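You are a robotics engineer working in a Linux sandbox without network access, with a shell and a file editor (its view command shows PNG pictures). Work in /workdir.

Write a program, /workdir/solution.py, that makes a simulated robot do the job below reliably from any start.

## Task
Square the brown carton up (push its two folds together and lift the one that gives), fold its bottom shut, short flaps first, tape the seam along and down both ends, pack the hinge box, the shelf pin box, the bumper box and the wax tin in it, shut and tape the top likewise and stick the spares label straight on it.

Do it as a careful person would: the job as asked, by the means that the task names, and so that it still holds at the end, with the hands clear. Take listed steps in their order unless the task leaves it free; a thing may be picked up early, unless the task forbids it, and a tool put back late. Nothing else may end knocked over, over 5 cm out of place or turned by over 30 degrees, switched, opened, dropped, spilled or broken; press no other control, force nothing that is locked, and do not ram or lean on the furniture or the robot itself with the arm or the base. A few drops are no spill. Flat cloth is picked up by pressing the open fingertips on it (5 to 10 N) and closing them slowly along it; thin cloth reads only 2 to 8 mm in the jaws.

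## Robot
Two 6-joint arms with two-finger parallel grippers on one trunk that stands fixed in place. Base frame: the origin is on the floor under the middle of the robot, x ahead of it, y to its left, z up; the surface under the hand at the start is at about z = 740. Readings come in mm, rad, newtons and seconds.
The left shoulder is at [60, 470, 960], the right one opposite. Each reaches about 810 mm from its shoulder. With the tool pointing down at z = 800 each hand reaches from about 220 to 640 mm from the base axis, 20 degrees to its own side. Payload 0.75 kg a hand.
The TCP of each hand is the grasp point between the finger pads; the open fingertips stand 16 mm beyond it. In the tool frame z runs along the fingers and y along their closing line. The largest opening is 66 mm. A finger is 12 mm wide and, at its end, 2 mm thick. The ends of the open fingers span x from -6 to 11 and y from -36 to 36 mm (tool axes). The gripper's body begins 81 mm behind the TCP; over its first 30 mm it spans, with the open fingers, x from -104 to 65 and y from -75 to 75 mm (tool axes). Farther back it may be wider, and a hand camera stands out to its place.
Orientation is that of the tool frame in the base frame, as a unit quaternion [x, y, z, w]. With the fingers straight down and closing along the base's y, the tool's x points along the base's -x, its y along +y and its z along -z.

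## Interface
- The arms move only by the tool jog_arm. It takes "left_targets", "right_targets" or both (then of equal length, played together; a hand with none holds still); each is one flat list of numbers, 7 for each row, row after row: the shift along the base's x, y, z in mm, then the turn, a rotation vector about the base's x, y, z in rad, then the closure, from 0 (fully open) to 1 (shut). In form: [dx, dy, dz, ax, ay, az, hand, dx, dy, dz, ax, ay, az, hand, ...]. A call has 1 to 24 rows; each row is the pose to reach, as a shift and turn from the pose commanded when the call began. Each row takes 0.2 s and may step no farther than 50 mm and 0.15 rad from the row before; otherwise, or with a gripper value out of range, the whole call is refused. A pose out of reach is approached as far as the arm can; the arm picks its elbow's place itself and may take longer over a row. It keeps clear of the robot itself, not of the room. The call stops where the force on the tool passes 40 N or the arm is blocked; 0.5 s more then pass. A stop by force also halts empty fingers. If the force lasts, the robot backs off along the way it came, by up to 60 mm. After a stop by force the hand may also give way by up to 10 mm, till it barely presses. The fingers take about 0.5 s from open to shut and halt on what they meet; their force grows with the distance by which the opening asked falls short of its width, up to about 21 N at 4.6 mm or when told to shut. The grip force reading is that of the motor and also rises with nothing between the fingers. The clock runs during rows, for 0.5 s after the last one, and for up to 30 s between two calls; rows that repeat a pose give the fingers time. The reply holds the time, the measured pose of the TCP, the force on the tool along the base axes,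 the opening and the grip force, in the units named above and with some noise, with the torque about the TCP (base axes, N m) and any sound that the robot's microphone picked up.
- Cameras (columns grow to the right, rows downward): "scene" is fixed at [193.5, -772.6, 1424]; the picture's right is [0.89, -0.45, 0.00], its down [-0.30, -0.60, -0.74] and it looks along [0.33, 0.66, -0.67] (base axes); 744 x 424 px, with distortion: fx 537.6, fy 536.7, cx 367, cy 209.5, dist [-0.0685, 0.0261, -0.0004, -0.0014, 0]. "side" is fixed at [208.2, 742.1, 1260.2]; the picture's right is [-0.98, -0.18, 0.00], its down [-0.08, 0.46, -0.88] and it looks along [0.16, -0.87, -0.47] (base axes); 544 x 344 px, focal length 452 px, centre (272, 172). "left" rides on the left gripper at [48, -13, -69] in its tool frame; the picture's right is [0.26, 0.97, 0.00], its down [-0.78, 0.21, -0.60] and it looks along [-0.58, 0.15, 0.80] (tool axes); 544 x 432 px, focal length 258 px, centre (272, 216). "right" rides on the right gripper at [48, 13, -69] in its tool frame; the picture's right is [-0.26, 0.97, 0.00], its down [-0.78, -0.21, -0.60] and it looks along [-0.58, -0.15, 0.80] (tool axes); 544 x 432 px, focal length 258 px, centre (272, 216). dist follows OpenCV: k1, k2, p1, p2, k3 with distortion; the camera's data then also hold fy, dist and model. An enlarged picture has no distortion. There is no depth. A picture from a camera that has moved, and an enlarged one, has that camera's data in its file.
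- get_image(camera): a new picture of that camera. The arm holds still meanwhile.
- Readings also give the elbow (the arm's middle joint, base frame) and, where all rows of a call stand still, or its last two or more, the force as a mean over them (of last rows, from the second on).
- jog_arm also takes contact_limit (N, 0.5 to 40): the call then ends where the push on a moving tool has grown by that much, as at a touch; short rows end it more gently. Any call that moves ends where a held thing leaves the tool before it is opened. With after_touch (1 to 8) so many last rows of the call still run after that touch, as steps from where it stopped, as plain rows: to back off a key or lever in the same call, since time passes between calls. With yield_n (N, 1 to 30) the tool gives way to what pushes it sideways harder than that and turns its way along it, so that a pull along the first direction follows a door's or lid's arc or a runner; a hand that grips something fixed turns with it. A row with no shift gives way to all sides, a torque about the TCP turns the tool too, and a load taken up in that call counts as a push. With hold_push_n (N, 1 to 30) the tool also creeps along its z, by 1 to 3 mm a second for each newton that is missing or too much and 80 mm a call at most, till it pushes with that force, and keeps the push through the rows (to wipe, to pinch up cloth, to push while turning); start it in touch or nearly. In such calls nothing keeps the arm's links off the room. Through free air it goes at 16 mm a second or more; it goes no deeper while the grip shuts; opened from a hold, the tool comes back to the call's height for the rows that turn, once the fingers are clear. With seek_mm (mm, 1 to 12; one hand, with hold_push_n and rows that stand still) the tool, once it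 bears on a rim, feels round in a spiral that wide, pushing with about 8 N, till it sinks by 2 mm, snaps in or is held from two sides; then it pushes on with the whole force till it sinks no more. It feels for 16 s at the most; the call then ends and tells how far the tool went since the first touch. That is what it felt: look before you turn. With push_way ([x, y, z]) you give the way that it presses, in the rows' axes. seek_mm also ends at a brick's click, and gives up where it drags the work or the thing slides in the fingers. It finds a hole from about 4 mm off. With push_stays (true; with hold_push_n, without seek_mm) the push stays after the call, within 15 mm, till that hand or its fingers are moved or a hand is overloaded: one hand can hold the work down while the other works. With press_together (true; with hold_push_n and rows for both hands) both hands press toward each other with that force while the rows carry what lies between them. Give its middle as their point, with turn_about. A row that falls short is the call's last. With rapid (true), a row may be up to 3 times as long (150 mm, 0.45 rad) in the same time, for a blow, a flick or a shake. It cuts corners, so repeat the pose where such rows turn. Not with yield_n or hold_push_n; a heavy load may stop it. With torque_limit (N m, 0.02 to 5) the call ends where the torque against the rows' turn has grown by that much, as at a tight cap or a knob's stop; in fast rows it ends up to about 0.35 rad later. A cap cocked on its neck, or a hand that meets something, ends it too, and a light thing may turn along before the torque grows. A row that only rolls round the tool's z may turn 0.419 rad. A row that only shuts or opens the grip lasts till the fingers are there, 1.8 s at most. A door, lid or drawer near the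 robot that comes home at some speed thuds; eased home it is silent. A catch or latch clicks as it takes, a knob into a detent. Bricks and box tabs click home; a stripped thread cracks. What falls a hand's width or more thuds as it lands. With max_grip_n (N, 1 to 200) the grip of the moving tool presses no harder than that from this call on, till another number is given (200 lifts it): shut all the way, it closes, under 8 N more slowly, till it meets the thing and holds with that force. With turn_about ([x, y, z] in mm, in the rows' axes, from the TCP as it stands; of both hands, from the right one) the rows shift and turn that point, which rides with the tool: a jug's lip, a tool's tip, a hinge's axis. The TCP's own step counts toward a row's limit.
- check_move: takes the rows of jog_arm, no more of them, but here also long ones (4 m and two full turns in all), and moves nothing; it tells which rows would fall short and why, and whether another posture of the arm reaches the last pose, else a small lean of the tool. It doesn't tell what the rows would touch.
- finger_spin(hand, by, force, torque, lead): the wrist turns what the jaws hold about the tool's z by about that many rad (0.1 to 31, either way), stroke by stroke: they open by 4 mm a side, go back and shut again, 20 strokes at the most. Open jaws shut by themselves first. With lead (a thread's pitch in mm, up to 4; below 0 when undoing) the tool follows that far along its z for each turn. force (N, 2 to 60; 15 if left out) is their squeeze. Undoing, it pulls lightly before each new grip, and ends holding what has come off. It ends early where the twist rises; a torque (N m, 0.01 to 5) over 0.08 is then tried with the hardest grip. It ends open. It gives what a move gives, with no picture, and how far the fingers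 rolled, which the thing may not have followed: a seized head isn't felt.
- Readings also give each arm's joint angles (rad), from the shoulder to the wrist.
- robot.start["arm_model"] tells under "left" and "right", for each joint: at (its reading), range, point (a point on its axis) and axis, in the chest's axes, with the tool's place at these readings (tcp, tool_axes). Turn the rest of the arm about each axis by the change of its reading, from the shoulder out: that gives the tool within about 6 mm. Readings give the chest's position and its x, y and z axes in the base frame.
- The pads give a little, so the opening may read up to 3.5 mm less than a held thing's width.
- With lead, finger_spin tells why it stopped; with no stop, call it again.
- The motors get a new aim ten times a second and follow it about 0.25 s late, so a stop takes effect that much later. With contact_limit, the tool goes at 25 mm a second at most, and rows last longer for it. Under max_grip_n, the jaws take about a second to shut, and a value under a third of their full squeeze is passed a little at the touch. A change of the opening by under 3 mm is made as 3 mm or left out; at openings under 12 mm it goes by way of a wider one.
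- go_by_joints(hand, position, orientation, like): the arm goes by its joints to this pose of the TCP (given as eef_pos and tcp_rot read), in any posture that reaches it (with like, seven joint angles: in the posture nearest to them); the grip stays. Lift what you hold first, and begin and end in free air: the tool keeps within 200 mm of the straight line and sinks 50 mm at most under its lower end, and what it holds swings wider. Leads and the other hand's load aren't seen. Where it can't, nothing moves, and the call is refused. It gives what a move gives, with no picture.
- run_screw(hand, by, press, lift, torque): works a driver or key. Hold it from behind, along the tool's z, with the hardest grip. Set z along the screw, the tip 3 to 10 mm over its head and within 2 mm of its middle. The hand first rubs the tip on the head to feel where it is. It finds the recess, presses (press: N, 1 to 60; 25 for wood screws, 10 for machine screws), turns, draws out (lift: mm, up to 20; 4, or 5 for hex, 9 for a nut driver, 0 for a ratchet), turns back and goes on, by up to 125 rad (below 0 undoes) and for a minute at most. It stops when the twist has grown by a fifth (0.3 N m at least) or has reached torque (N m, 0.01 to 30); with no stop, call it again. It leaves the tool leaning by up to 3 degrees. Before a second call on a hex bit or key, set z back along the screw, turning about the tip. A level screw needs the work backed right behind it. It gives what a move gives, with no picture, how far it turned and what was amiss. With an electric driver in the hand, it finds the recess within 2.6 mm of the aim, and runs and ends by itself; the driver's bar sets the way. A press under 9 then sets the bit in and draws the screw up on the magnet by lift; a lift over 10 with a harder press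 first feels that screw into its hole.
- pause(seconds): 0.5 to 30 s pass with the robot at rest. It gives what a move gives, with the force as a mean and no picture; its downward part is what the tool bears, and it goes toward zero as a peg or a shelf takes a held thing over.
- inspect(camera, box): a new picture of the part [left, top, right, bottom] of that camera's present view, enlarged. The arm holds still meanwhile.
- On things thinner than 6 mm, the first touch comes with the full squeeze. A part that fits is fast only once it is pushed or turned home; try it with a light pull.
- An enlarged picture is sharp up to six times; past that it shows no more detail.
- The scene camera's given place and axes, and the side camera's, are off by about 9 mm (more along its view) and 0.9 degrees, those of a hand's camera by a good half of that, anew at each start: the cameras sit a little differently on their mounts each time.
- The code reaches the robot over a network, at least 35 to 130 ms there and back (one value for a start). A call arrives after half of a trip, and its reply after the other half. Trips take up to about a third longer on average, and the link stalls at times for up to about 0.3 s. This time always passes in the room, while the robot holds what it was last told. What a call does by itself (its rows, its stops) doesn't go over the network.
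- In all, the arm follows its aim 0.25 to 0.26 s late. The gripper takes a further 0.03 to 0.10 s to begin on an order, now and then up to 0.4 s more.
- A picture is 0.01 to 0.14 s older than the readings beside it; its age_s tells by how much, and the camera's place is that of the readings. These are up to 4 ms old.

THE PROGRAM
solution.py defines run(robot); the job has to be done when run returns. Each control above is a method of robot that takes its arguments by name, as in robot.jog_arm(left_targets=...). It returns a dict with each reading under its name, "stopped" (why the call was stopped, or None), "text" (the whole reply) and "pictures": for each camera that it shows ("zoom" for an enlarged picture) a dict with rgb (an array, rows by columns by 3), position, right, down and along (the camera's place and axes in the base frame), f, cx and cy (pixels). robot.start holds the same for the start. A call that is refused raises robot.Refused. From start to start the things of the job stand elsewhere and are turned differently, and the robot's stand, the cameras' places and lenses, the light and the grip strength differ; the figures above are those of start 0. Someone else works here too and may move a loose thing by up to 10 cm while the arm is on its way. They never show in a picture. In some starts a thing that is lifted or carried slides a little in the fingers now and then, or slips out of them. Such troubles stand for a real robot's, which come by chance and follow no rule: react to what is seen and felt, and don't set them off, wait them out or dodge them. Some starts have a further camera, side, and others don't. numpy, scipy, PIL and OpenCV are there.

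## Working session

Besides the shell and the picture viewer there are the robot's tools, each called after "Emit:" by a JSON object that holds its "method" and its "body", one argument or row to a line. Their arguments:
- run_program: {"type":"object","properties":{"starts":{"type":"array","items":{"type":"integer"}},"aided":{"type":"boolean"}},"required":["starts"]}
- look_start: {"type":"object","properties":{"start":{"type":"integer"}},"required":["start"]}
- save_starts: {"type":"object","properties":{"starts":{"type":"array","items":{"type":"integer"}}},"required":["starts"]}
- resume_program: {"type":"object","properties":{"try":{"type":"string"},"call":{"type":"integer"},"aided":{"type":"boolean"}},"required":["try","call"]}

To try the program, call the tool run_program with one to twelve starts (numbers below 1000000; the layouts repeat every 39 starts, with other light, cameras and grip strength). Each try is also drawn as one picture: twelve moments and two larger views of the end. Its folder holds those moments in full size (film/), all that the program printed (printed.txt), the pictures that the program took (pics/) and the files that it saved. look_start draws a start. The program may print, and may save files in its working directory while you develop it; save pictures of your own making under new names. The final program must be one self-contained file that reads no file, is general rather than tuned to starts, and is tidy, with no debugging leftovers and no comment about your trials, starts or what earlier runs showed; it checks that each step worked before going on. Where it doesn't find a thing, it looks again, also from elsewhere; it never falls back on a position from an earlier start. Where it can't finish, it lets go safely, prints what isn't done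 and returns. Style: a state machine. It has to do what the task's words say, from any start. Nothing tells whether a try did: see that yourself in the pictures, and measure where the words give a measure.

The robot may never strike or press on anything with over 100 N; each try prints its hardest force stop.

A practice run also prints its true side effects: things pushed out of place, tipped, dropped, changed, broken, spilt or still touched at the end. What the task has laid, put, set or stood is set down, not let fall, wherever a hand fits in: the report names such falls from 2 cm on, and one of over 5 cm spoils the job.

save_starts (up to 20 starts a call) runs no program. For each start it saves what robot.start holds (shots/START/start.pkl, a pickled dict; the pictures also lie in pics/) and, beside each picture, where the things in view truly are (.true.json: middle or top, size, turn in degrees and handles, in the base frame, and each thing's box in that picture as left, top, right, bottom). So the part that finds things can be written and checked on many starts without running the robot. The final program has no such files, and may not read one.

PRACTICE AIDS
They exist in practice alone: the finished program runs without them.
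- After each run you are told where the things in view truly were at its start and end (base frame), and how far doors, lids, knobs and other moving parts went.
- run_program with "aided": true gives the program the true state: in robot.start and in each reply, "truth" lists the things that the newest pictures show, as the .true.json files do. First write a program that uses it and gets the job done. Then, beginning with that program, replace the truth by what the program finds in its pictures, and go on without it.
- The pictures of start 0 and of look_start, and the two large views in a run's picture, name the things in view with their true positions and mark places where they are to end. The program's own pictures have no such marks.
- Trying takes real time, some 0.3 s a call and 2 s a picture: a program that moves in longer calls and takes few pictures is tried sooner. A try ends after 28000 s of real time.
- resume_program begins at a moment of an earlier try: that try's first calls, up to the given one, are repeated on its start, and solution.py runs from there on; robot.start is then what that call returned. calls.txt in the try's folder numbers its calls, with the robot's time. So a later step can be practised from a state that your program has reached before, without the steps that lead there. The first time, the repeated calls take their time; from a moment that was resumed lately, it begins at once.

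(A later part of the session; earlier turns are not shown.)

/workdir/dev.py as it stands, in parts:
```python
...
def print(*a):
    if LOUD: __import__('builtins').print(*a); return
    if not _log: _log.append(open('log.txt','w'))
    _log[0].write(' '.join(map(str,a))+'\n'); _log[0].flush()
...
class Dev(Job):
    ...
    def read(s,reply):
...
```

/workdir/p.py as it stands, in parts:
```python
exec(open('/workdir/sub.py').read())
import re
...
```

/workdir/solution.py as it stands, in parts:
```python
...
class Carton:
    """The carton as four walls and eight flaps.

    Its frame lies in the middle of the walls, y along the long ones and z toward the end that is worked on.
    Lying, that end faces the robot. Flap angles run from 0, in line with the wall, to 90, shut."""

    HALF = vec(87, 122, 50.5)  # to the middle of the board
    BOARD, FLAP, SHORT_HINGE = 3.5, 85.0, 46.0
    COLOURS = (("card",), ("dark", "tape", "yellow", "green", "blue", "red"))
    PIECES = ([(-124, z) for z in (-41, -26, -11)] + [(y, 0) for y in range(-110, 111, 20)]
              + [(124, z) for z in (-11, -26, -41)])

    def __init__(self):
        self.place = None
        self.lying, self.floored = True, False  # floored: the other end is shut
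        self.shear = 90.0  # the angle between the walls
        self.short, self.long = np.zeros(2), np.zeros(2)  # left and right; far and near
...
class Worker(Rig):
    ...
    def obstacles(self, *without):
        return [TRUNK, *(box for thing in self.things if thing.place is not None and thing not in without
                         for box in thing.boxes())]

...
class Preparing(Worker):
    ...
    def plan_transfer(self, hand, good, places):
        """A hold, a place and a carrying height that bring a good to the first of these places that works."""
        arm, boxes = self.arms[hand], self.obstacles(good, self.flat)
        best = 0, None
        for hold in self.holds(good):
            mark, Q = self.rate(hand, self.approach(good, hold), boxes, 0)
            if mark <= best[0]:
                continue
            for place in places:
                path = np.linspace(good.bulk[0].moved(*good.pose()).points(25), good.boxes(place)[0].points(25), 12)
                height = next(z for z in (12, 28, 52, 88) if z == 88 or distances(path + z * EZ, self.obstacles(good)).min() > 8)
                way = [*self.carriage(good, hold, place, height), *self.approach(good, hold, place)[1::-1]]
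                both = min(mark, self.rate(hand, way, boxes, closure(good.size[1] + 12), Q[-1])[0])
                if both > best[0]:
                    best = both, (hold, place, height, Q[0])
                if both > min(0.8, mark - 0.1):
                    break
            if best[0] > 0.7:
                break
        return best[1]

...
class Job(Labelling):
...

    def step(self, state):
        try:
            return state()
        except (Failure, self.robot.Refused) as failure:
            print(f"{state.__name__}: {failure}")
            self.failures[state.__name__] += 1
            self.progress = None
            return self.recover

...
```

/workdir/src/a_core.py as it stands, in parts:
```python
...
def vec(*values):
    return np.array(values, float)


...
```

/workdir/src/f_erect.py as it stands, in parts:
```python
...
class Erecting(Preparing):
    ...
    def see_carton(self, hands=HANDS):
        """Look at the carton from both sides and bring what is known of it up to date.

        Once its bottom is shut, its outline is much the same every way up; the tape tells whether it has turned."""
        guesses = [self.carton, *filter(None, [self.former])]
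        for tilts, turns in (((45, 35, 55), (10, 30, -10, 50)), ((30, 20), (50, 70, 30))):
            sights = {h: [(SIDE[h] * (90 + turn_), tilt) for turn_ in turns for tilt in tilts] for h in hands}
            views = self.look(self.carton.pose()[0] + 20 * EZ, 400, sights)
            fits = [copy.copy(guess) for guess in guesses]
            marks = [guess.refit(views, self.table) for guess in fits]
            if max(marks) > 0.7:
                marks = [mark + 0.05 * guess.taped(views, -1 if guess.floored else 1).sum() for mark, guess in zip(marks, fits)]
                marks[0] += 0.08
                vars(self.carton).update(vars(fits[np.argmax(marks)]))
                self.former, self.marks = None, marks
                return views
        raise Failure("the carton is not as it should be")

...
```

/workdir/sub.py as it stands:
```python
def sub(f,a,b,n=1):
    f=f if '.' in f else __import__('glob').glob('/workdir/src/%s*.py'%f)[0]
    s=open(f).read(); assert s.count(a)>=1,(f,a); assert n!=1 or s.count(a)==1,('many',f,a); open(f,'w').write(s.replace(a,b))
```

```bash
cd /workdir && cat src/g_close.py src/h_tape.py
```

```text
# ------------------------------------------------------ folding the flaps shut

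class Folding(Erecting):
    """The states that move the flaps of the end that is up."""

    def short_flap(self, hand, angle, slant, off=0):
        """The hand's pose as it bends its short flap to an angle, and the way that it pushes."""
        axes, cos, sin = self.carton.pose()[1], np.cos(np.radians(angle)), np.sin(np.radians(angle))
        side = SIDE[hand] * axes[:, 1]
        out = cos * side + sin * EZ
        tip = self.carton.point(0, SIDE[hand] * 122, 46) + 50 * (cos * EZ - sin * side) + (3 + off) * out
        R = lean(side, np.interp(angle, (0, 90, 150), (slant, 35, 16)))
        return tip_at(tip, R, np.interp(angle, (20, 60), (-6, 10))), -out

    def short_angle(self, hand):
        """How far the hand's fingertips have bent their short flap."""
        (p, R), (centre, axes) = self.pose(hand), self.carton.pose()
        _, y, z = (p + R @ vec(10, 0, 16) - centre) @ axes
        return np.degrees(np.arctan2(122 - SIDE[hand] * y, z - 46)) + 3

    def fold_short(self):
        """Bend both short flaps so far in that they spring back to level."""
        wanted = 150 + 4 * self.failures["fold_long"]

        def ways(slant, angles=range(0, 160, 26)):
            return {h: [shifted(self.short_flap(h, 0, slant, 40)[0], 60 * EZ), self.short_flap(h, 0, slant, 14)[0],
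                        *(self.short_flap(h, a, slant)[0] for a in angles)] for h in HANDS}

        def bend(start, end):
            steps = {h: [self.short_flap(h, a, slant) for a in np.linspace(start[h], end[h], 12)] for h in HANDS}
            self.move({h: [pose for pose, _ in steps[h][1:]] for h in HANDS}, 12,
                      {h: [3.5 * (end[h] > start[h]) * way for _, way in steps[h]] for h in HANDS})

        slant, postures = self.choose((50, 42, 58, 35), ways, self.obstacles(self.carton), 0.85)
        self.travel(postures, 0.85)
        self.place({h: way[1] for h, way in ways(slant).items()}, 3)
        ends = dict.fromkeys(HANDS, wanted + 3)
        bend(dict.fromkeys(HANDS, 0), ends)
        if min(map(self.short_angle, HANDS)) < wanted:
            starts, ends = ends, {h: ends[h] + np.clip(wanted + 2 - self.short_angle(h), 0.1, 15) for h in HANDS}
            bend(starts, ends)
        reached = min(map(self.short_angle, HANDS))
        self.wait(10)
        bend(ends, dict.fromkeys(HANDS, 60))
        self.move({h: [shifted(self.arms[h].aim, SIDE[h] * 50 * EY + 70 * EZ)] for h in HANDS})
        if reached < wanted - 8:
            raise Failure("a short flap does not go in far enough")
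        self.carton.short = vec(90, 90)
        return self.assess

    def long_flap(self, hand, angle, style, off=0):
        """The hand's pose as it bends its long flap to an angle, and the force that this takes."""
        far, slant, skew = style
        axes, t = self.carton.pose()[1], np.radians(angle)
        cos, sin, side = np.cos(t), np.sin(t), (1 if hand == far else -1) * axes[:, 0]
        reach, skew = np.interp(angle, (0, 60, 90), (74, 70, 62)), np.radians(np.interp(angle, (0, 45, 90), (skew, 20, 8)))
        if angle < 0:  # under the edge of a flap that leans out
            x, z = 94 - 85 * sin + off, 39.5 + 85 * cos
        else:
            x, z = 87 - reach * sin + (2 + off + 5 * cos) * cos, 50.5 + reach * cos + (2 + off) * sin
        R = lean(np.sin(skew) * side + SIDE[hand] * np.cos(skew) * axes[:, 1], slant)
        force = np.interp(angle, (0, 60, 90), (3, 4, 9)) * (-cos * side - sin * EZ)
        return tip_at(self.carton.point(0, 0, z) + x * side, R, np.interp(angle, (20, 60), (3, 10))), force

    def flare(self):
        """Bend both long flaps out, so that a hand finds room in the mouth."""
        carton = self.carton
        angles = np.linspace(0, 85, 12)

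        def at(h, style, angle, off=0, up=0):
            far, slant, y = style
            axes, cos, sin = carton.pose()[1], np.cos(np.radians(angle)), np.sin(np.radians(angle))
            side = (1 if h == far else -1) * axes[:, 0]
            inward = sin * EZ - cos * side
            tip = carton.point(0, SIDE[h] * y, 50.5 + up) + 87 * side + 68 * (sin * side + cos * EZ) + (2 + off + 6 * cos) * inward
            return tip_at(tip, lean(SIDE[h] * axes[:, 1], slant), np.interp(angle, (20, 60), (3, 10))), -3 * inward

        def ways(style):
            return {h: [at(h, style, 0, 14, 60)[0], at(h, style, 0, 14)[0], *(at(h, style, a)[0] for a in angles[::2]),
                        at(h, style, 85)[0]] for h in HANDS}

        styles = [(far, slant, y) for y in (10, 35) for slant in (35, 45, 25) for far in (RIGHT, LEFT)]
        style, postures = self.choose(styles, ways, [*self.obstacles(carton), *carton.boxes()[6:]], 0.85)
        self.travel(postures, 0.85)
        self.place({h: way[1] for h, way in ways(style).items()}, 3)
        self.move({h: [at(h, style, a)[0] for a in angles] for h in HANDS}, 12,
                  {h: [ZERO, *(at(h, style, a)[1] for a in angles)] for h in HANDS})
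        self.wait(10)
        self.move({h: [*(at(h, style, a)[0] for a in (70, 55, 40)), at(h, style, 35, 15, 60)[0]] for h in HANDS}, 15, free=False)
        carton.long = vec(-50, -50)
        return self.assess

    def on_seam(self, hand, x, y, z=0, roll=0, finger=0):
        """The hand's pose with its fingertips on the shut flaps; rolled, with only the one at this y of the tool."""
        axes = self.carton.pose()[1]
        return tip_at(self.carton.point(x, y, 52.5 + z), axes @ ry(roll) @ lean(SIDE[hand] * EY, 55), 10, finger)

    def fold_long(self):
        """Fold both long flaps down, and leave the left hand astride the seam."""
        first = min(self.carton.long.min() - 12, 0) if self.carton.long.min() < -8 else 0
        angles = np.linspace(first, 90, int((90 - first) / 7.5) + 1)

        def ways(style):
            return {h: [shifted(self.long_flap(h, first, style, 20)[0], 60 * EZ), self.long_flap(h, first, style, 12)[0],
                        *(self.long_flap(h, a, style)[0] for a in (*angles[::3], 90))] for h in HANDS}

        styles = [(far, slant, skew) for skew in (28, 15) for slant in (55, 63, 45) for far in (RIGHT, LEFT)]
        style, postures = self.choose(styles, ways, self.obstacles(self.carton), 0.85)
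        self.travel(postures, 0.85)
        self.place({h: way[1] for h, way in ways(style).items()}, 3)
        for part in (angles[angles < 48], angles[angles > 40]):
            steps = {h: [self.long_flap(h, a, style) for a in part] for h in HANDS}
            self.move({h: [pose for pose, _ in steps[h][1:]] for h in HANDS}, 12, {h: [force for _, force in steps[h]] for h in HANDS})
            if max(apart(self.pose(h), self.arms[h].aim)[0] for h in HANDS) > 24:
                self.move({h: [self.long_flap(h, a, style, 12)[0] for a in (min(part[-1] - 40, 45), 0)] for h in HANDS}, 12, free=False)
                self.carton.short = vec(75, 75)
                raise Failure("the long flaps jam")
        side = 1 if style[0] == RIGHT else -1
        self.move({LEFT: [self.on_seam(LEFT, -28 * side, 55, 0, -12 * side, -5 * side)], RIGHT: [self.on_seam(RIGHT, 28 * side, -30)]},
                  12, {LEFT: -9 * EZ, RIGHT: -10 * EZ})
        for opening in (28, 46, 66):  # one finger keeps its flap down while the other passes over the seam
            self.arms[LEFT].grip = closure(opening)
            self.move({LEFT: [self.on_seam(LEFT, -33 * side, 55, 0, -12 * side, -opening / 2 * side)]}, 10, {LEFT: -9 * EZ})
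        self.move({LEFT: [self.on_seam(LEFT, 0, 55)]}, 8, {LEFT: [-9 * EZ, -18 * EZ]})
        self.lift_off({RIGHT: [25 * EZ, vec(0, -100, 110)]}, 25)
        self.carton.long, self.carton.credit[:], self.tape[:] = vec(90, 90), 0, False
        return self.check_seam


# --------------------------------------------------------------------- taping

class Taping(Folding):
    """The states that lay the tape. A strip runs up the right wall and past the middle of the seam."""

    GUN_WAYS = tuple(itertools.product((0, 4, -4, 8, -8), (0, 8, 16, 24)))  # how far the hand is twisted and leans back

    def hold_seam(self):
        """Set the left hand astride the seam."""
        way = [self.on_seam(LEFT, 0, 85, 70), self.on_seam(LEFT, 0, 55, 8), self.on_seam(LEFT, 0, 55)]
        self.travel(self.choose([0], lambda _: {LEFT: way})[1], 0)
        self.place({LEFT: way[1]}, 3)
        self.move({LEFT: way[2:]}, 4, {LEFT: [ZERO, -18 * EZ]})
        return self.check_seam

    def gun_swings(self, place, hold, back):
        """The hand's way as the gun is tipped up on its nose at a place. A hand that leans back has less far to reach."""
        nose, way = held(self.gun.pose(place), (Gun.NOSE, np.eye(3))), []
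        pivot = hold[:3] + self.gun.hand(hold)[1] @ Gun.PIVOT
        about = rz(180 * self.gun.upturned)
        for swing, rise in np.linspace((back, 0), (hold[3], min(hold[3] - back, 73)), 5):
            tipped = held(nose, (-ry(rise) @ Gun.NOSE, ry(rise)))
            way.append(held(held(tipped, self.gun.hand((*pivot, swing))), (-about @ Gun.PIVOT, about)))
        return way

    def check_seam(self):
        self.see_carton([RIGHT])
        if self.carton.long.min() < 82:
            raise Failure("the long flaps are not held down")
        return self.fetch_gun

    def fetch_gun(self):
        """Take the gun by its handle. Gripped lightly, its nose stays down as it is lifted, so it swings in the jaws.

        An upturned gun is drawn up by the handle's end till it hangs, and can then be laid down on its other side."""
        gun, arm = self.gun, self.arms[RIGHT]
        hold = Gun.HANGING if gun.upturned else Gun.HOLD

        def way(option):
            twist, back = option
            poses = self.gun_swings(gun.place, hold + (0, 0, 0, 1), back)
            poses = [shifted(poses[0], 150 * EZ), shifted(poses[0], 50 * EZ), *poses, shifted(poses[-1], 60 * EZ)]
            return [(p, rz(twist) @ R) for p, R in poses]

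        for _ in range(3):
            option, postures = self.choose(self.GUN_WAYS, lambda option: {RIGHT: way(option)}, self.obstacles(gun), 0.1)
            self.travel(postures, 0.1)
            if self.confirm(gun, self.view(RIGHT)):
                break
        else:
            raise Failure("the tape gun does not stay in its place")
        self.reach(RIGHT, gun, lambda: way(option))
        *swing, up = way(option)[3:]
        self.grip({RIGHT: 1}, max_grip_n=11)
        if not self.has_gun():
            raise Failure("the tape gun is not in the grip")
        if gun.home is None or not gun.astray and np.linalg.norm((gun.place - gun.home)[:2]) > 30:
            gun.home = gun.place
        gun.place, gun.hold, arm.load = None, hold, 2 * EZ
        gun.overturn(False)
        self.move({RIGHT: swing}, 18)
        self.grip({RIGHT: 1}, max_grip_n=200)
        arm.load = 3 * EZ
        self.move({RIGHT: [up]}, 18)
        return self.return_gun if gun.astray else self.lay_tape

    def has_gun(self):
        return 16 < self.opening(RIGHT) < 27

    def check_gun(self):
        """Bring up to date how the gun sits in the jaws."""
        if not self.has_gun():
            raise Failure("the tape gun has left the grip")
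        if self.gun.hold[3] < Gun.HANGING[3]:
            self.gun.refit_hold(self.view(RIGHT))
        p, R = self.gun.hand()
        self.arms[RIGHT].carried = (np.vstack([box.points(35) for box in self.gun.bulk[1:]]) - p) @ R

    def roller_at(self, y, z, slant=None, swing=0):
        """The hand's pose with the roller at y and so high over the flaps; at the wall the gun lies as level as the table allows."""
        roller = self.carton.point(0, y, 52.5 + z)
        if slant is None:
            slant = min(78, 60.2 + np.degrees(np.arcsin(np.clip((roller[2] - TABLE - 57) / 120, -1, 1))))
        R = self.carton.pose()[1] @ rx(slant) @ np.column_stack([-EZ, -EY, -EX])
        return held((roller - R @ Gun.ROLLER, R), self.gun.hand(self.gun.hold + vec(0, 0, 0, swing)))

    def press_on(self, pieces, spot_of, way, forces):
        """Press the roller on one piece after another until tape is heard to come off; returns how often it was.

        The tries vary in force, in place and in the gun's angle, and the one that worked last comes first.
        Between them the roller is eased, as rolling under load drags the carton along."""
        tries, rips = list(zip(forces, itertools.cycle((0, 6)), (0, 0, 0, -3, 3, 0, -5, 5))), 0
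        for piece in pieces:
            for force, shift, swing in tries:
                spot = spot_of(*Carton.PIECES[piece], shift, swing)
                self.move({RIGHT: [shifted(spot, -3 * way), spot, spot]}, 4, {RIGHT: np.outer((0, 0, 0.6, 1), force * way)})
                if self.heard("rip"):
                    tries.sort(key=lambda other: other != (force, shift, swing))
                    rips += 1
                    break
        return rips

    def lay_tape(self):
        carton, at, toward = self.carton, self.roller_at, self.carton.pose()[1][:, 1]
        bare = {i: piece for i, piece in enumerate(Carton.PIECES[:10]) if not self.tape[i]}
        wall, seam = {i: z for i, (_, z) in bare.items() if z}, {i: y for i, (y, z) in bare.items() if not z}
        self.check_gun()
        way = [at(-215, 30, 45), at(-175, -42), at(-136, -42), at(-136, -10), at(-112, 28, 15), at(14, 13, 15)]
        self.travel(self.choose([0], lambda _: {RIGHT: way}, [TRUNK])[1])
        astray = (self.on_seam(LEFT, 0, 55)[0] - self.pose(LEFT)[0]) * EX
        self.move({LEFT: [shifted(self.arms[LEFT].aim, astray / 2 - 2 * EZ)]}, 2, {LEFT: -24 * EZ})
        if wall:
            self.check_gun()
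            self.move({RIGHT: [at(-175, min(wall.values()))]}, 20)
            self.place({RIGHT: at(-146, min(wall.values()))})
            rips = self.press_on(wall, lambda _, z, shift, swing: at(-136, z - 2 + shift, None, swing), toward,
                                 (4.5, 4.5, 6, 6, 6, 7.5, 7.5, 7.5))
            carton.credit[list(wall)] += 0.35 + 0.7 * rips / len(wall)  # on a wall in the shade, the sound tells more than the look
            carton.place[:2] += toward[:2] * np.clip((self.pose(RIGHT)[0] - self.arms[RIGHT].aim[0]) @ toward - 1, 0, 20)
            self.move({RIGHT: [at(-152, max(wall.values()) + 5), at(-150, 0), at(-140, 30, 45)]}, 15)
        if seam:
            self.move({RIGHT: [at(min(seam.values()), 30, 15)]}, 15)
            self.check_gun()
            self.place({RIGHT: at(min(seam.values()) - 2, 21, 15)}, step=5)
            self.press_on(seam, lambda y, _, shift, swing: at(y - 2 + shift, 13, 15, swing), -EZ, (6, 7, 9, 9, 9, 13, 11, 11))
            carton.credit[list(seam)] += 0.35
            self.move({RIGHT: [shifted(self.pose(RIGHT), 30 * EZ), at(-20, 140, 15)]}, 22)
        self.move({RIGHT: [at(-200, 100, 15)]}, 25)
        return self.return_gun

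    def return_gun(self):
        """Set the gun's nose down, and lay it over on its side where it was."""
        gun, arm = self.gun, self.arms[RIGHT]
        self.check_gun()

        def way(option):
            twist, back = option
            poses = self.gun_swings(gun.home + vec(0, 0, twist), gun.hold, back)[::-1]
            return {RIGHT: [shifted(poses[0], 70 * EZ), *poses]}

        option, postures = self.choose(self.GUN_WAYS, way, [TRUNK])
        self.travel(postures)
        self.check_gun()
        self.move({RIGHT: way(option)[RIGHT][1:]}, 15, free=False)
        gun.place, gun.hold = gun.home + vec(0, 0, option[0]), None
        arm.unload()
        self.move({RIGHT: [arm.aim]}, free=False)
        self.grip({RIGHT: 0.2})
        self.move({RIGHT: [shifted(arm.aim, 150 * EZ)]})
        gun.astray = True
        self.confirm(gun, self.view(RIGHT))
        gun.astray = np.linalg.norm((gun.place - gun.home)[:2]) > 28 or abs(wrap(gun.place[2] - gun.home[2], 360)) > 20
        self.withdraw(LEFT)
        return self.assess
```

```bash
cd /workdir && cat src/i_pack.py src/j_label.py; cat mk.sh; ls; ls -d */ | head -50
```

```text
# --------------------------------------------------------------------- packing

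class Packing(Taping):
    """The states that pack the goods. They are stacked under the seam, clear of the short flaps as these are bent in."""

    STACK = ((15, 0), (50, 40), (-23, 40), (-20, 70))  # for each good: its x in the carton, and its height over the floor

    def slot(self, good, twist):
        """A good's pose in the stack."""
        x, z = self.STACK[self.goods.index(good)]
        return held(self.carton.pose(), (vec(x, 0, z - 48.8), rz(twist)))

    def descent(self, good, hold, twist):
        """The hand's way from over the mouth down to a good's slot."""
        p, R = self.slot(good, twist)
        return [held((vec(*p[:2], TABLE + 208), R), hold), held((p, R), hold)]

    def ascent(self, good, hold, place=None):
        """The hand's way up with a good, at last leaning toward its shoulder."""
        p, R = held(good.pose(place), hold)
        tilt = turn(0.35 * np.cross(EZ, unit((self.arms[RIGHT].shoulder - p) * (1, 1, 0))))
        return [(p, R), (p + 95 * EZ, R), (p + 220 * EZ, tilt @ R)]

    def entries(self, good):
        """The holds and twists with which the right hand finds room in the carton, and their marks."""
        found, boxes = [], self.obstacles(good)
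        for hold in self.holds(good):
            twist = heading(hold[1][:, 1] * (1, -1, 1)) + 90
            if abs(hold[1][2, 1]) < 0.05:
                found += [(self.rate(RIGHT, self.descent(good, hold, t), boxes, closure(good.size[1] + 10))[0], hold, t)
                          for t in (twist, twist + 180)]
        best = max(mark for mark, *_ in found)
        return [entry for entry in found if entry[0] > max(0, min(0.6, best - 0.2))]

    def plan_packing(self, good, entries, place, *without):
        """The mark of the best way to pack a good from a place, its hold and twist, and the posture to begin in."""
        best, boxes = (-1, None, None, None), self.obstacles(good, *without)
        for _, hold, twist in entries:
            way = [*self.approach(good, hold, place), *self.ascent(good, hold, place), self.descent(good, hold, twist)[0]]
            mark, Q = self.rate(RIGHT, way, boxes, 0)
            if mark > best[0]:
                best = mark, hold, twist, Q[0]
            if mark > 0.8:
                break
        return best

    def relay(self):
        """With the left hand, bring the next good to where the right one can take it."""
        good = self.unpacked()[0]
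        entries, wall = self.entries(good), self.carton.point(0, 124, 0)[1]

        def handovers(*without):
            places, rated = self.free_places(good, np.arange(240, 440, 25), wall + vec(85, 100, 115),
                                             [good.place[2]] if good.is_round else range(0, 360, 30), without=without), []
            for place in sorted(places, key=lambda place: np.linalg.norm(place[:2] - (280, wall)) + abs(wrap(place[2], 180)) / 2):
                rated.append((self.plan_packing(good, entries, place, *without)[0], place))
                if sum(mark > 0.7 for mark, _ in rated) >= 8:
                    break
            return [place for mark, place in sorted(rated, key=lambda item: -min(item[0], 0.7)) if mark > 0.2][:20]

        if self.transfer(LEFT, good, handovers()):
            return self.pack
        if self.make_room(good, handovers(*self.unpacked()), [Box.spanning((0, 700), (-500, wall + 45), (TABLE, TABLE + 100))]):
            return self.relay
        return self.nudge(good)

    def pack(self):
        """Set the next good on the stack."""
        good = self.unpacked()[0]
        mark, hold, twist, posture = self.plan_packing(good, self.entries(good), good.place)
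        if mark < 0.05:
            return self.relay
        self.make_way(RIGHT)
        self.travel({RIGHT: posture}, 0)
        if not self.confirm(good, self.view(RIGHT)):
            return self.pack
        self.take(RIGHT, good, hold)
        self.carry([*self.ascent(good, hold, self.carrying[3])[1:], self.descent(good, hold, twist)[0]], 25)
        over, down = self.descent(good, hold, twist)
        self.place({RIGHT: over}, 3)
        self.carry([shifted(down, 10 * EZ)], 20, contact_limit=14)
        self.place({RIGHT: shifted(down, 8 * EZ)}, tries=1)
        self.carry([shifted(down, -EZ)], 4, free=False)
        p, R = self.slot(good, twist)
        good.foot = p[2]
        self.let_go((*p[:2], heading(R[:, 0])), [shifted(down, 45 * EZ), over])
        if not good.refit(self.look(p, 330, {RIGHT: itertools.product((-120, -90, -150), (15, 22))})):
            self.lost = good
            raise Failure(f"the {good.name} is not on the stack")
        self.stow(good)
        return self.assess

    def stow(self, good):
        """Count a good as packed. From then on it goes where the carton goes."""
        self.packed.append(good)
        if not self.unpacked():
            self.things = [thing for thing in self.things if thing not in self.goods]


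# ------------------------------------------------------------------- labelling

class Labelling(Packing):
    """The states that stick the label on a long flap, with its long side along the seam."""

    SPOTS = (50, 30, 70, 10, 90)  # how far past the middle of the flap the label's far end may lie

    def label_laid(self, spot, angle=0, up=0):
        """The label's pose on the carton, tipped up on its far end."""
        sense = 1 if self.carton.across else -1
        end = held(self.carton.pose(), (vec(-43, sense * spot, 52.5 + up), rz(90 * sense)))
        return held(end, (ry(angle) @ vec(-57, 0, 0), ry(angle)))

    def laying(self, hold, spot):
        """The left hand's way down with the label, which droops, so that its far end touches first, and off it.

        The jaws are pitched so far that the lower finger clears the carton."""
        tip, axes = hold[0] + hold[1] @ vec(3.5, 0, 16), self.label_laid(spot)[1] @ ry(18 / max(hold[1][0, 2], 0.7)) @ hold[1]
        down = [tip_at(held(self.label_laid(spot, angle, up), (tip, axes))[0], axes, 3.5)
                for angle, up in ((36, 60), (36, 18), (36, 3), (25, 3), (12, 3), (0, 3))]
        back = -unit(axes[:, 2] * (1, 1, 0))
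        return [*down, shifted(down[-1], 30 * back + 6 * EZ), shifted(down[-1], 120 * back + 80 * EZ)]

    def hover(self):
        """Hold the label over the first spot that the hand reaches well; returns the rest of the way."""
        ways = {spot: self.laying(self.label.hold, spot) for spot in self.SPOTS}
        marks = {spot: self.rate(LEFT, way, [TRUNK], start=self.arms[LEFT].q)[0] for spot, way in ways.items()}
        self.label.spot = max(ways, key=lambda spot: min(marks[spot], 0.8))
        self.place({LEFT: ways[self.label.spot][0]})
        return ways[self.label.spot][1:]

    def fetch_label(self):
        """Pinch the label by the end that stands out, and peel it off the feeder. A carton that is in the way is turned first."""
        label, feeder = self.label, self.feeder
        self.make_way(LEFT)
        views = self.look(feeder.pose()[0] + 75 * EZ, 230, {LEFT: itertools.product((150, 120, 180), (30, 40, 50))})
        if not feeder.refit(views):
            self.find(feeder)
            return self.fetch_label
        expected = feeder.place + rz(feeder.place[2]) @ vec(-26, 0, 0)
        if not label.refit(views, [expected]) or np.abs(label.place - expected).max() > 15:
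            raise Failure("the label is not on its feeder")

        def hold(skew, flip, slant=90):
            """A hand that comes from the side takes the label by its corner. Once shut, the jaws lie in its plane."""
            side = np.sin(np.radians(-skew))
            return tip_at(vec(-44 - 3 * side, 24 * side, -1), lean(rz(skew) @ -EX, slant) @ rz(90 * flip), 3.5)

        def way(option):
            p, R = held(shifted(label.pose(), Label.HEIGHT * EZ), hold(*option))
            back, behind = label.pose()[1] @ -EX, -unit(R[:, 2] * (1, 1, 0))
            shifts = (45 * behind + 70 * EZ, 38 * behind + 6 * EZ, ZERO, 13 * back + 25 * EZ, 33 * back + 70 * EZ,
                      30 * back + 30 * behind + 130 * EZ)
            return {LEFT: [(p + shift, R) for shift in shifts] + self.laying(hold(*option[:2]), 90 if self.carton.across else 10)[:2]}

        def can_lay(option):
            return any(self.rate(LEFT, self.laying(hold(*option[:2]), spot), [TRUNK])[0] > 0.4 for spot in self.SPOTS)

        options = filter(can_lay, itertools.product(range(-30 * self.carton.across, -76, -15), (1, -1), (72, 66)))
        try:
            option, postures = self.choose(options, way, [*self.obstacles(feeder), feeder.boxes()[0]], 0.55,
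                                           -0.1 if self.carton.across else 0.5)
        except Failure:
            if self.carton.across:
                raise
            return self.spin
        _, before, grasp, *away, high, _ = way(option)[LEFT]
        self.travel(postures, 0.55)
        self.place({LEFT: before})
        self.place({LEFT: grasp}, 1.5, step=15)
        if apart(self.pose(LEFT), grasp)[0] > 6:
            self.move({LEFT: [before]}, 15)
            raise Failure("the fingers do not get round the label")
        self.grip({LEFT: 1})
        label.hold = hold(*option[:2])
        self.move({LEFT: away[:1]}, 6)
        self.move({LEFT: away[1:]}, 12)
        self.move({LEFT: [high]}, 25)
        return self.stick_label

    def stick_label(self):
        """Lay the label down from its far end, let go of it, and dab it on."""
        label = self.label

        def dab(x, tilt, up=0):
            p, R = self.label_laid(label.spot)
            return tip_at(p + R @ vec(x, 0, up), lean(R[:, 0], tilt))

        def press(x):
            self.move({RIGHT: [dab(x, tilt, 9), dab(x, tilt), dab(x, tilt)]}, 7, {RIGHT: np.outer((0, 0, -2, -6), EZ)})

        self.hover()
        views = self.look(self.label_laid(label.spot, 36, 60)[0], 260, {RIGHT: itertools.product((-90, -110, -70), (30, 38, 46))})
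        if not label.refit_hold(views, self.pose(LEFT)):
            label.hold = None
            raise Failure("the label is not in the grip")
        above, *down, off, away = self.hover()
        self.place({LEFT: above})
        tilt, postures = self.choose((30, 20, 10, 0), lambda tilt: {RIGHT: [shifted(dab(42, tilt, 110), -88 * EY), dab(42, tilt, 9), dab(-48, tilt)]},
                                     self.obstacles(self.carton))
        self.travel(postures, 0.3)
        self.move({LEFT: down}, 6, free=False)
        self.place({RIGHT: dab(42, tilt, 15)})
        press(42)
        press(15)
        self.arms[LEFT].grip = 0.85
        self.move({LEFT: [shifted(down[-1], 3 * EZ), shifted(down[-1], 4 * EZ), off]}, 5, free=False)
        label.hold, label.stuck = None, True
        self.move({LEFT: [away]})
        for x in (-10, -30, -48):
            self.move({RIGHT: [shifted(self.arms[RIGHT].aim, 9 * EZ)]}, 9, free=False)
            press(x)
        self.move({RIGHT: [dab(-48, tilt, 30), shifted(dab(-48, tilt, 110), -140 * EY)]})
        return self.assess

    def label_skew(self):
        """How far the label on the carton is turned from the seam."""
        label, (p, R) = self.label, self.label_laid(self.label.spot)
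        label.foot = p[2] - Label.HEIGHT
        if not label.refit(self.look(p, 280, {RIGHT: itertools.product((-90, -120), (20, 30))}), [(*p[:2], heading(R[:, 0]))]):
            raise Failure("the label does not show on the carton")
        return wrap(label.place[2] - heading(R[:, 0]), 180)
#!/bin/bash
cat src/*.py dev.py e.py > solution.py; date +%T
ana.py
ba.py
bak
cal
cal.pkl
design.py
dev.py
dry.py
e.py
e0.py
e1.py
fit.py
gen.py
idn.py
lay.py
lay2.py
lg.py
lib0.py
lr.sh
mk.sh
mont.py
off.py
p.py
pics
plot.py
runs
sfm.py
sh.sh
shots
sm.py
solution.py
src
start0
sub.py
t.py
t1.py
t10.py
t11.py
t12.py
t13.py
t14.py
t2.py
t3.py
t4.py
t5.py
t6.py
t7.py
t8.py
t9.py
tr.sh
v
bak/
cal/
pics/
runs/
shots/
src/
start0/
v/
```

```bash
cd /workdir && grep -n "marks\|debug" dev.py | head; sed -i 's/self.former, self.marks = None, marks/self.former = None/' src/f_erect.py && sed -i '/self.debug = values, quality/d' src/c_world.py && cat src/*.py > /tmp/final.py && python3 - <<'E'
import ast,re,collections
src=open('/tmp/final.py').read()
t=ast.parse(src)
defs=[n.name for n in ast.walk(t) if isinstance(n,(ast.FunctionDef,ast.ClassDef))]
words=collections.Counter(re.findall(r'\w+',src))
print('defs used once',[d for d in set(defs) if words[d]<=defs.count(d)])
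# attributes set but never read
st=collections.Counter(); ld=collections.Counter()
for n in ast.walk(t):
    if isinstance(n,ast.Attribute):
        (st if isinstance(n.ctx,ast.Store) else ld)[n.attr]+=1
print('attrs only stored',[a for a in st if not ld[a]])
# names
ns=collections.Counter(); nl=collections.Counter()
for n in ast.walk(t):
    if isinstance(n,ast.Name):
        (ns if isinstance(n.ctx,ast.Store) else nl)[n.id]+=1
print('names only stored',[a for a in ns if not nl[a] and not ld[a]])
# locals unused per function
for f in ast.walk(t):
    if isinstance(f,ast.FunctionDef):
        s={n.id for n in ast.walk(f) if isinstance(n,ast.Name) and isinstance(n.ctx,ast.Store)}|{a.arg for a in f.args.args}
        l={n.id for n in ast.walk(f) if isinstance(n,ast.Name) and isinstance(n.ctx,ast.Load)}
        u=[x for x in s-l if x not in('_','self','cls')]
        if u: print(f.name,u)
print(max(map(len,src.splitlines())), sum(len(l)>130 for l in src.splitlines()), len(src.splitlines()))
E
cat e0.py
```

```text
87:            c=s.carton; print('  #%d seen'%s.robot.n,c.place,'sh %.0f'%c.shear,c.short.round(),c.long.round(),np.round(getattr(s,'marks',0),2).tolist(),'| true',cstate(s))
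95:        finally: print('  label in hand',getattr(s.label,'debug',0),s.robot.truth.get('spares label'))
defs used once []
attrs only stored []
names only stored ['_', 'HALF', 'BOARD']
plan_transfer ['arm']
150 23 2450
def run(robot):
    b,s=start(robot)
    drive(b,s,most=150)
    print('END failures',dict(+b.failures))
```

```bash
cd /workdir && grep -n "HALF\|BOARD" dev.py dry.py *.py | grep -v solution.py | head -5; cat sub.py; python3 - <<'E'
exec(open('/workdir/sub.py').read())
sub('c_','''    HALF = vec(87, 122, 50.5)  # to the middle of the board
    BOARD, FLAP, SHORT_HINGE = 3.5, 85.0, 46.0
''','''    FLAP, SHORT_HINGE = 85.0, 46.0
''')
sub('c_','''    Its frame lies in the middle of the walls, y along the long ones and z toward the end that is worked on.
    Lying, that end faces the robot. Flap angles run from 0, in line with the wall, to 90, shut."""''','''    Its frame lies in the middle of the walls, y along the long ones and z toward the end that is worked on.
    The walls stand at x = +-87 and y = +-122, and the shut flaps lie at z = +-50.5; the board is 3.5 mm thick.
    Lying, that end faces the robot. Flap angles run from 0, in line with the wall, to 90, shut."""''')
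sub('e_','''        arm, boxes = self.arms[hand], self.obstacles(good, self.flat)
        best = 0, None''','''        boxes = self.obstacles(good, self.flat)
        best = 0, None''')
sub('z_','''    def step(self, state):
        try:
            return state()
        except (Failure, self.robot.Refused) as failure:''','''    def step(self, state):
        """Run a state. Whatever goes wrong in it, a refused call included, leads to `recover`."""
        try:
            return state()
        except Exception as failure:''')
E
head -12 src/a_core.py; cat src/*.py > solution.py; python3 -c "import solution"; rm -rf bak/src_124; cp -r src bak/src_124; grep -n "truth\|open(\|debug\|start [0-9]" solution.py
```

```text
def sub(f,a,b,n=1):
    f=f if '.' in f else __import__('glob').glob('/workdir/src/%s*.py'%f)[0]
    s=open(f).read(); assert s.count(a)>=1,(f,a); assert n!=1 or s.count(a)==1,('many',f,a); open(f,'w').write(s.replace(a,b))
import copy
import itertools
from collections import Counter, namedtuple
from contextlib import suppress

import cv2
import numpy as np
from scipy.spatial.transform import Rotation

LEFT, RIGHT = "left", "right"
HANDS = (LEFT, RIGHT)
SIDE = {LEFT: 1, RIGHT: -1}
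```

```bash
cd /workdir && python3 - <<'E'
s=open('src/a_core.py').read()
doc='''"""Set a flat carton up, pack it, tape it and label it, with two arms and their hand cameras.

The arms are first calibrated from pictures of the table, and the things are found in the same pictures.
A state machine (`Job`) then looks at the carton after every step and picks the step that it needs next:

    clear, drag, crack, square, stand                   make room, square the carton up, stand it bottom up
    fold_short, fold_long, fetch_gun, lay_tape, spin    shut and tape the end that is up, half a seam at a time
    roll, stand, flare, relay, pack                     turn the carton over and pack the goods
    fetch_label, stick_label, finish                    after the top has been shut and taped likewise
    recover, seek, put_back, return_gun                 after a step that did not work

Lengths are in mm, forces in N, joint angles in rad and other angles in degrees. A pose is (position, axes).
"""

'''
open('src/a_core.py','w').write(doc+s)
E
cat src/*.py > solution.py; python3 -c "import solution"; rm -rf bak/src_124; cp -r src bak/src_124
```

```text
(no output)
```

Emit:
{"method": "run_program", "body": {
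  "starts": [200,201,202,203,204,205,206,207,208,209,210,221]
}}

```text
start 200: the program ran to its end; ended at 1097 s after 568 calls; force stops 0; side effects: none; picture: runs/124_start200/film.png
truly, at the start (base frame, mm): brown carton middle [437.0, -189.0, 742.0], turned -88.0 degrees; hinge box middle [329.0, -8.0, 760.0], turned -10.0 degrees; brown carton inside top [392.0, -191.0, 828.0], turned -88.0 degrees; shelf pin box middle [312.0, 135.0, 755.0], turned 136.0 degrees; bumper box middle [504.0, 182.0, 752.0], turned -126.0 degrees; wax tin middle [436.0, -2.0, 757.0], turned -110.0 degrees; spares label middle [589.0, 20.0, 815.0], turned -72.0 degrees; brown carton back bottom flap middle [350.0, -362.0, 752.0], turned to 0.0 degrees (shut 90.0, open 0.0); brown carton front bottom flap middle [343.0, -192.0, 742.0], turned to 0.0 degrees (shut 90.0, open 0.0); brown carton back wall middle [443.0, -359.0, 752.0], turned to 178.0 degrees (shut 90.0, open 0.0); brown carton left bottom flap middle [346.0, -157.0, 749.0], turned to 0.0 degrees (shut 90.0, open 0.0); brown carton left wall middle [435.0, -154.0, 749.0], turned to 2.0 degrees (shut 90.0, open 0.0); brown carton right bottom flap middle [355.0, -397.0, 745.0], turned to -0.0 degrees (shut 90.0, open 0.0); brown carton right wall middle [445.0, -394.0, 745.0], turned to 2.0 degrees (shut 90.0, open 0.0); brown carton back top flap middle [537.0, -355.0, 752.0], turned to 0.0 degrees (shut 90.0, open 0.0); brown carton front top flap middle [531.0, -185.0, 742.0], turned to 0.0 degrees (shut 90.0, open 0.0)
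truly, at the end (base frame, mm): brown carton middle [256.0, -160.0, 792.0], turned 94.0 degrees; hinge box middle [359.0, -157.0, 764.0], turned 4.0 degrees; brown carton inside top [343.0, -155.0, 748.0], turned 94.0 degrees; shelf pin box middle [312.0, 135.0, 755.0], turned 136.0 degrees; bumper box middle [504.0, 182.0, 752.0], turned -126.0 degrees; wax tin middle [412.0, 130.0, 766.0], turned 159.0 degrees; spares label middle [589.0, 20.0, 815.0], turned -72.0 degrees; brown carton left top flap middle [351.0, -279.0, 882.0], turned to 0.0 degrees (shut 90.0, open 0.0); brown carton left wall middle [351.0, -279.0, 792.0], turned to 92.1 degrees (shut 90.0, open 0.0); red tape gun middle [468.0, -591.0, 769.0], turned 9.0 degrees; brown carton back top flap middle [462.0, -153.0, 872.0], turned to -47.7 degrees (shut 90.0, open 0.0); brown carton front top flap middle [225.0, -162.0, 872.0], turned to -47.3 degrees (shut 90.0, open 0.0); brown carton left bottom flap middle [350.0, -236.0, 746.0], turned to 90.0 degrees (shut 90.0, open 0.0)
truly, parts that move: brown carton back bottom flap turns from 90 (shut) to 0 (open) degrees: 0 at the start, -2.1 to 90.4 on the way, 90.2 at the end; brown carton front bottom flap turns from 90 (shut) to 0 (open) degrees: 0 at the start, 0 to 90.4 on the way, 90.2 at the end; brown carton back wall turns from 90 (shut) to 0 (open) degrees: 178 at the start, 45 to 178 on the way, 87.9 at the end; brown carton left bottom flap turns from 90 (shut) to 0 (open) degrees: 0 at the start, 0 to 152.6 on the way, 90 at the end; brown carton left wall turns from 90 (shut) to 0 (open) degrees: 2 at the start, 2 to 135 on the way, 92.1 at the end; brown carton right bottom flap turns from 90 (shut) to 0 (open) degrees: -0 at the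 start, -0 to 152.7 on the way, 90 at the end; brown carton right wall turns from 90 (shut) to 0 (open) degrees: 2 at the start, 2 to 135 on the way, 92.1 at the end; brown carton back top flap turns from 90 (shut) to 0 (open) degrees: 0 at the start, -81.7 to 0.8 on the way, -47.7 at the end
clear: the wax tin has been moved
fetch_gun: stopped in row 7 (right hand): the held thing left the tool; the commanded pose is now the measured one
relay: stopped in row 9 (left hand): the held thing left the tool; the commanded pose is now the measured one
relay: the wax tin is not in the grip
relay: the wax tin is not in the grip
relay: the wax tin is not in the grip
relay: the wax tin is not in the grip
relay: the wax tin is not in the grip
Not done: packing the wax tin, packing the shelf pin box, packing the bumper box, shutting and taping the top, sticking the label on

start 201: the program ran to its end; ended at 1520 s after 809 calls; force stops 0; side effects: none; picture: runs/124_start201/film.png
truly, at the start (base frame, mm): brown carton middle [400.0, -147.0, 742.0], turned -103.0 degrees; hinge box middle [345.0, 222.0, 760.0], turned 137.0 degrees; brown carton inside top [356.0, -137.0, 828.0], turned -103.0 degrees; shelf pin box middle [314.0, 57.0, 755.0], turned 118.0 degrees; bumper box middle [475.0, 213.0, 752.0], turned -5.0 degrees; wax tin middle [445.0, 51.0, 757.0], turned -3.0 degrees; spares label middle [596.0, 48.0, 815.0], turned -61.0 degrees; brown carton left bottom flap middle [320.0, -93.0, 749.0], turned to 0.0 degrees (shut 90.0, open 0.0); brown carton front bottom flap middle [308.0, -126.0, 742.0], turned to 0.0 degrees (shut 90.0, open 0.0); brown carton left wall middle [408.0, -113.0, 749.0], turned to 2.0 degrees (shut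 90.0, open 0.0); brown carton back bottom flap middle [270.0, -292.0, 752.0], turned to 0.0 degrees (shut 90.0, open 0.0); brown carton back wall middle [362.0, -313.0, 752.0], turned to 178.0 degrees (shut 90.0, open 0.0); brown carton left top flap middle [495.0, -133.0, 749.0], turned to 0.0 degrees (shut 90.0, open 0.0); brown carton front top flap middle [491.0, -168.0, 742.0], turned to 0.0 degrees (shut 90.0, open 0.0); brown carton right bottom flap middle [266.0, -327.0, 745.0], turned to -0.0 degrees (shut 90.0, open 0.0); brown carton right wall middle [354.0, -347.0, 745.0], turned to 2.0 degrees (shut 90.0, open 0.0)
truly, at the end (base frame, mm): brown carton middle [339.0, -246.0, 792.0], turned 179.0 degrees; hinge box middle [344.0, -145.0, 763.0], turned -91.0 degrees; brown carton inside top [340.0, -159.0, 748.0], turned 179.0 degrees; shelf pin box middle [342.0, -184.0, 798.0], turned 89.0 degrees; bumper box middle [341.0, -181.0, 826.0], turned 90.0 degrees; wax tin middle [341.0, -112.0, 800.0], turned 88.0 degrees; spares label middle [370.0, -114.0, 845.0], turned -94.0 degrees; brown carton front top flap middle [339.0, -202.0, 843.0], turned to 90.3 degrees (shut 90.0, open 0.0); red tape gun middle [498.0, -557.0, 769.0], turned 7.0 degrees; brown carton left top flap middle [422.0, -159.0, 838.0], turned to 91.6 degrees (shut 90.0, open 0.0); brown carton right top flap middle [264.0, -159.0, 837.0], turned to 92.4 degrees (shut 90.0, open 0.0); packing tape roll middle [410.0, -743.0, 764.0], turned 90.0 degrees; brown carton back top flap middle [346.0, -115.0, 843.0], turned to 90.3 degrees (shut 90.0, open 0.0)
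truly, parts that move: brown carton left bottom flap turns from 90 (shut) to 0 (open) degrees: 0 at the start, 0 to 152.5 on the way, 89.7 at the end; brown carton front bottom flap turns from 90 (shut) to 0 (open) degrees: 0 at the start, 0 to 90.4 on the way, 90 at the end; brown carton left wall turns from 90 (shut) to 0 (open) degrees: 2 at the start, 2 to 135 on the way, 91.7 at the end; brown carton back bottom flap turns from 90 (shut) to 0 (open) degrees: 0 at the start, -2 to 90.4 on the way, 90 at the end; brown carton back wall turns from 90 (shut) to 0 (open) degrees: 178 at the start, 45 to 178 on the way, 88.3 at the end; brown carton left top flap turns from 90 (shut) to 0 (open) degrees: 0 at the start, 0 to 150.7 on the way, 91.6 at the end; brown carton front top flap turns from 90 (shut) to 0 (open) degrees: 0 at the start, -80.8 to 90.4 on the way, 90.3 at the end; brown carton right bottom flap turns from 90 (shut) to 0 (open) degrees: -0 at the start, -0 to 152.9 on the way, 89.7 at the end
fetch_gun: stopped in row 10 (right hand): the held thing left the tool; the commanded pose is now the measured one
fetch_gun: stopped in row 13 (right hand): the held thing left the tool; the commanded pose is now the measured one
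The carton is packed, taped and labelled; the label is 2 degrees off the seam.

start 202: the program ran to its end; ended at 356 s after 167 calls; force stops 2, the hardest at 43 N; side effects: none; picture: runs/124_start202/film.png
truly, at the start (base frame, mm): brown carton middle [388.0, -103.0, 742.0], turned -81.0 degrees; hinge box middle [338.0, 127.0, 760.0], turned 0.0 degrees; brown carton inside top [344.0, -110.0, 828.0], turned -81.0 degrees; shelf pin box middle [449.0, 182.0, 755.0], turned 165.0 degrees; bumper box middle [433.0, 92.0, 752.0], turned 99.0 degrees; wax tin middle [532.0, 309.0, 757.0], turned -143.0 degrees; spares label middle [638.0, 155.0, 815.0], turned -91.0 degrees; brown carton left bottom flap middle [294.0, -82.0, 749.0], turned to 0.0 degrees (shut 90.0, open 0.0); brown carton left wall middle [383.0, -69.0, 749.0], turned to 2.0 degrees (shut 90.0, open 0.0); brown carton front bottom flap middle [296.0, -117.0, 742.0], turned to 0.0 degrees (shut 90.0, open 0.0); brown carton left top flap middle [472.0, -55.0, 749.0], turned to 0.0 degrees (shut 90.0, open 0.0); brown carton front top flap middle [481.0, -90.0, 742.0], turned to 0.0 degrees (shut 90.0, open 0.0); brown carton back bottom flap middle [321.0, -285.0, 752.0], turned to 0.0 degrees (shut 90.0, open 0.0); brown carton back wall middle [414.0, -271.0, 752.0], turned to 178.0 degrees (shut 90.0, open 0.0); brown carton right bottom flap middle [330.0, -319.0, 745.0], turned to -0.0 degrees (shut 90.0, open 0.0); brown carton right wall middle [419.0, -306.0, 745.0], turned to 2.0 degrees (shut 90.0, open 0.0)
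truly, at the end (base frame, mm): hinge box middle [377.0, 76.0, 760.0], turned 2.0 degrees; brown carton inside top [345.0, -77.0, 828.0], turned -87.0 degrees; shelf pin box middle [449.0, 182.0, 755.0], turned 165.0 degrees; bumper box middle [358.0, 212.0, 752.0], turned 90.0 degrees; wax tin middle [532.0, 309.0, 757.0], turned -143.0 degrees; spares label middle [638.0, 155.0, 815.0], turned -91.0 degrees; red tape gun middle [509.0, -484.0, 769.0], turned 25.0 degrees; brown carton right wall middle [400.0, -280.0, 754.0], turned to 8.1 degrees (shut 90.0, open 0.0); brown carton right bottom flap middle [310.0, -284.0, 754.0], turned to -0.0 degrees (shut 90.0, open 0.0); brown carton back wall middle [398.0, -243.0, 770.0], turned to 171.9 degrees (shut 90.0, open 0.0); brown carton back bottom flap middle [304.0, -248.0, 770.0], turned to 0.0 degrees (shut 90.0, open 0.0); packing tape roll middle [460.0, -693.0, 764.0], turned 90.0 degrees; brown carton right top flap middle [490.0, -275.0, 754.0], turned to -0.0 degrees (shut 90.0, open 0.0); brown carton back top flap middle [492.0, -239.0, 770.0], turned to 0.1 degrees (shut 90.0, open 0.0)
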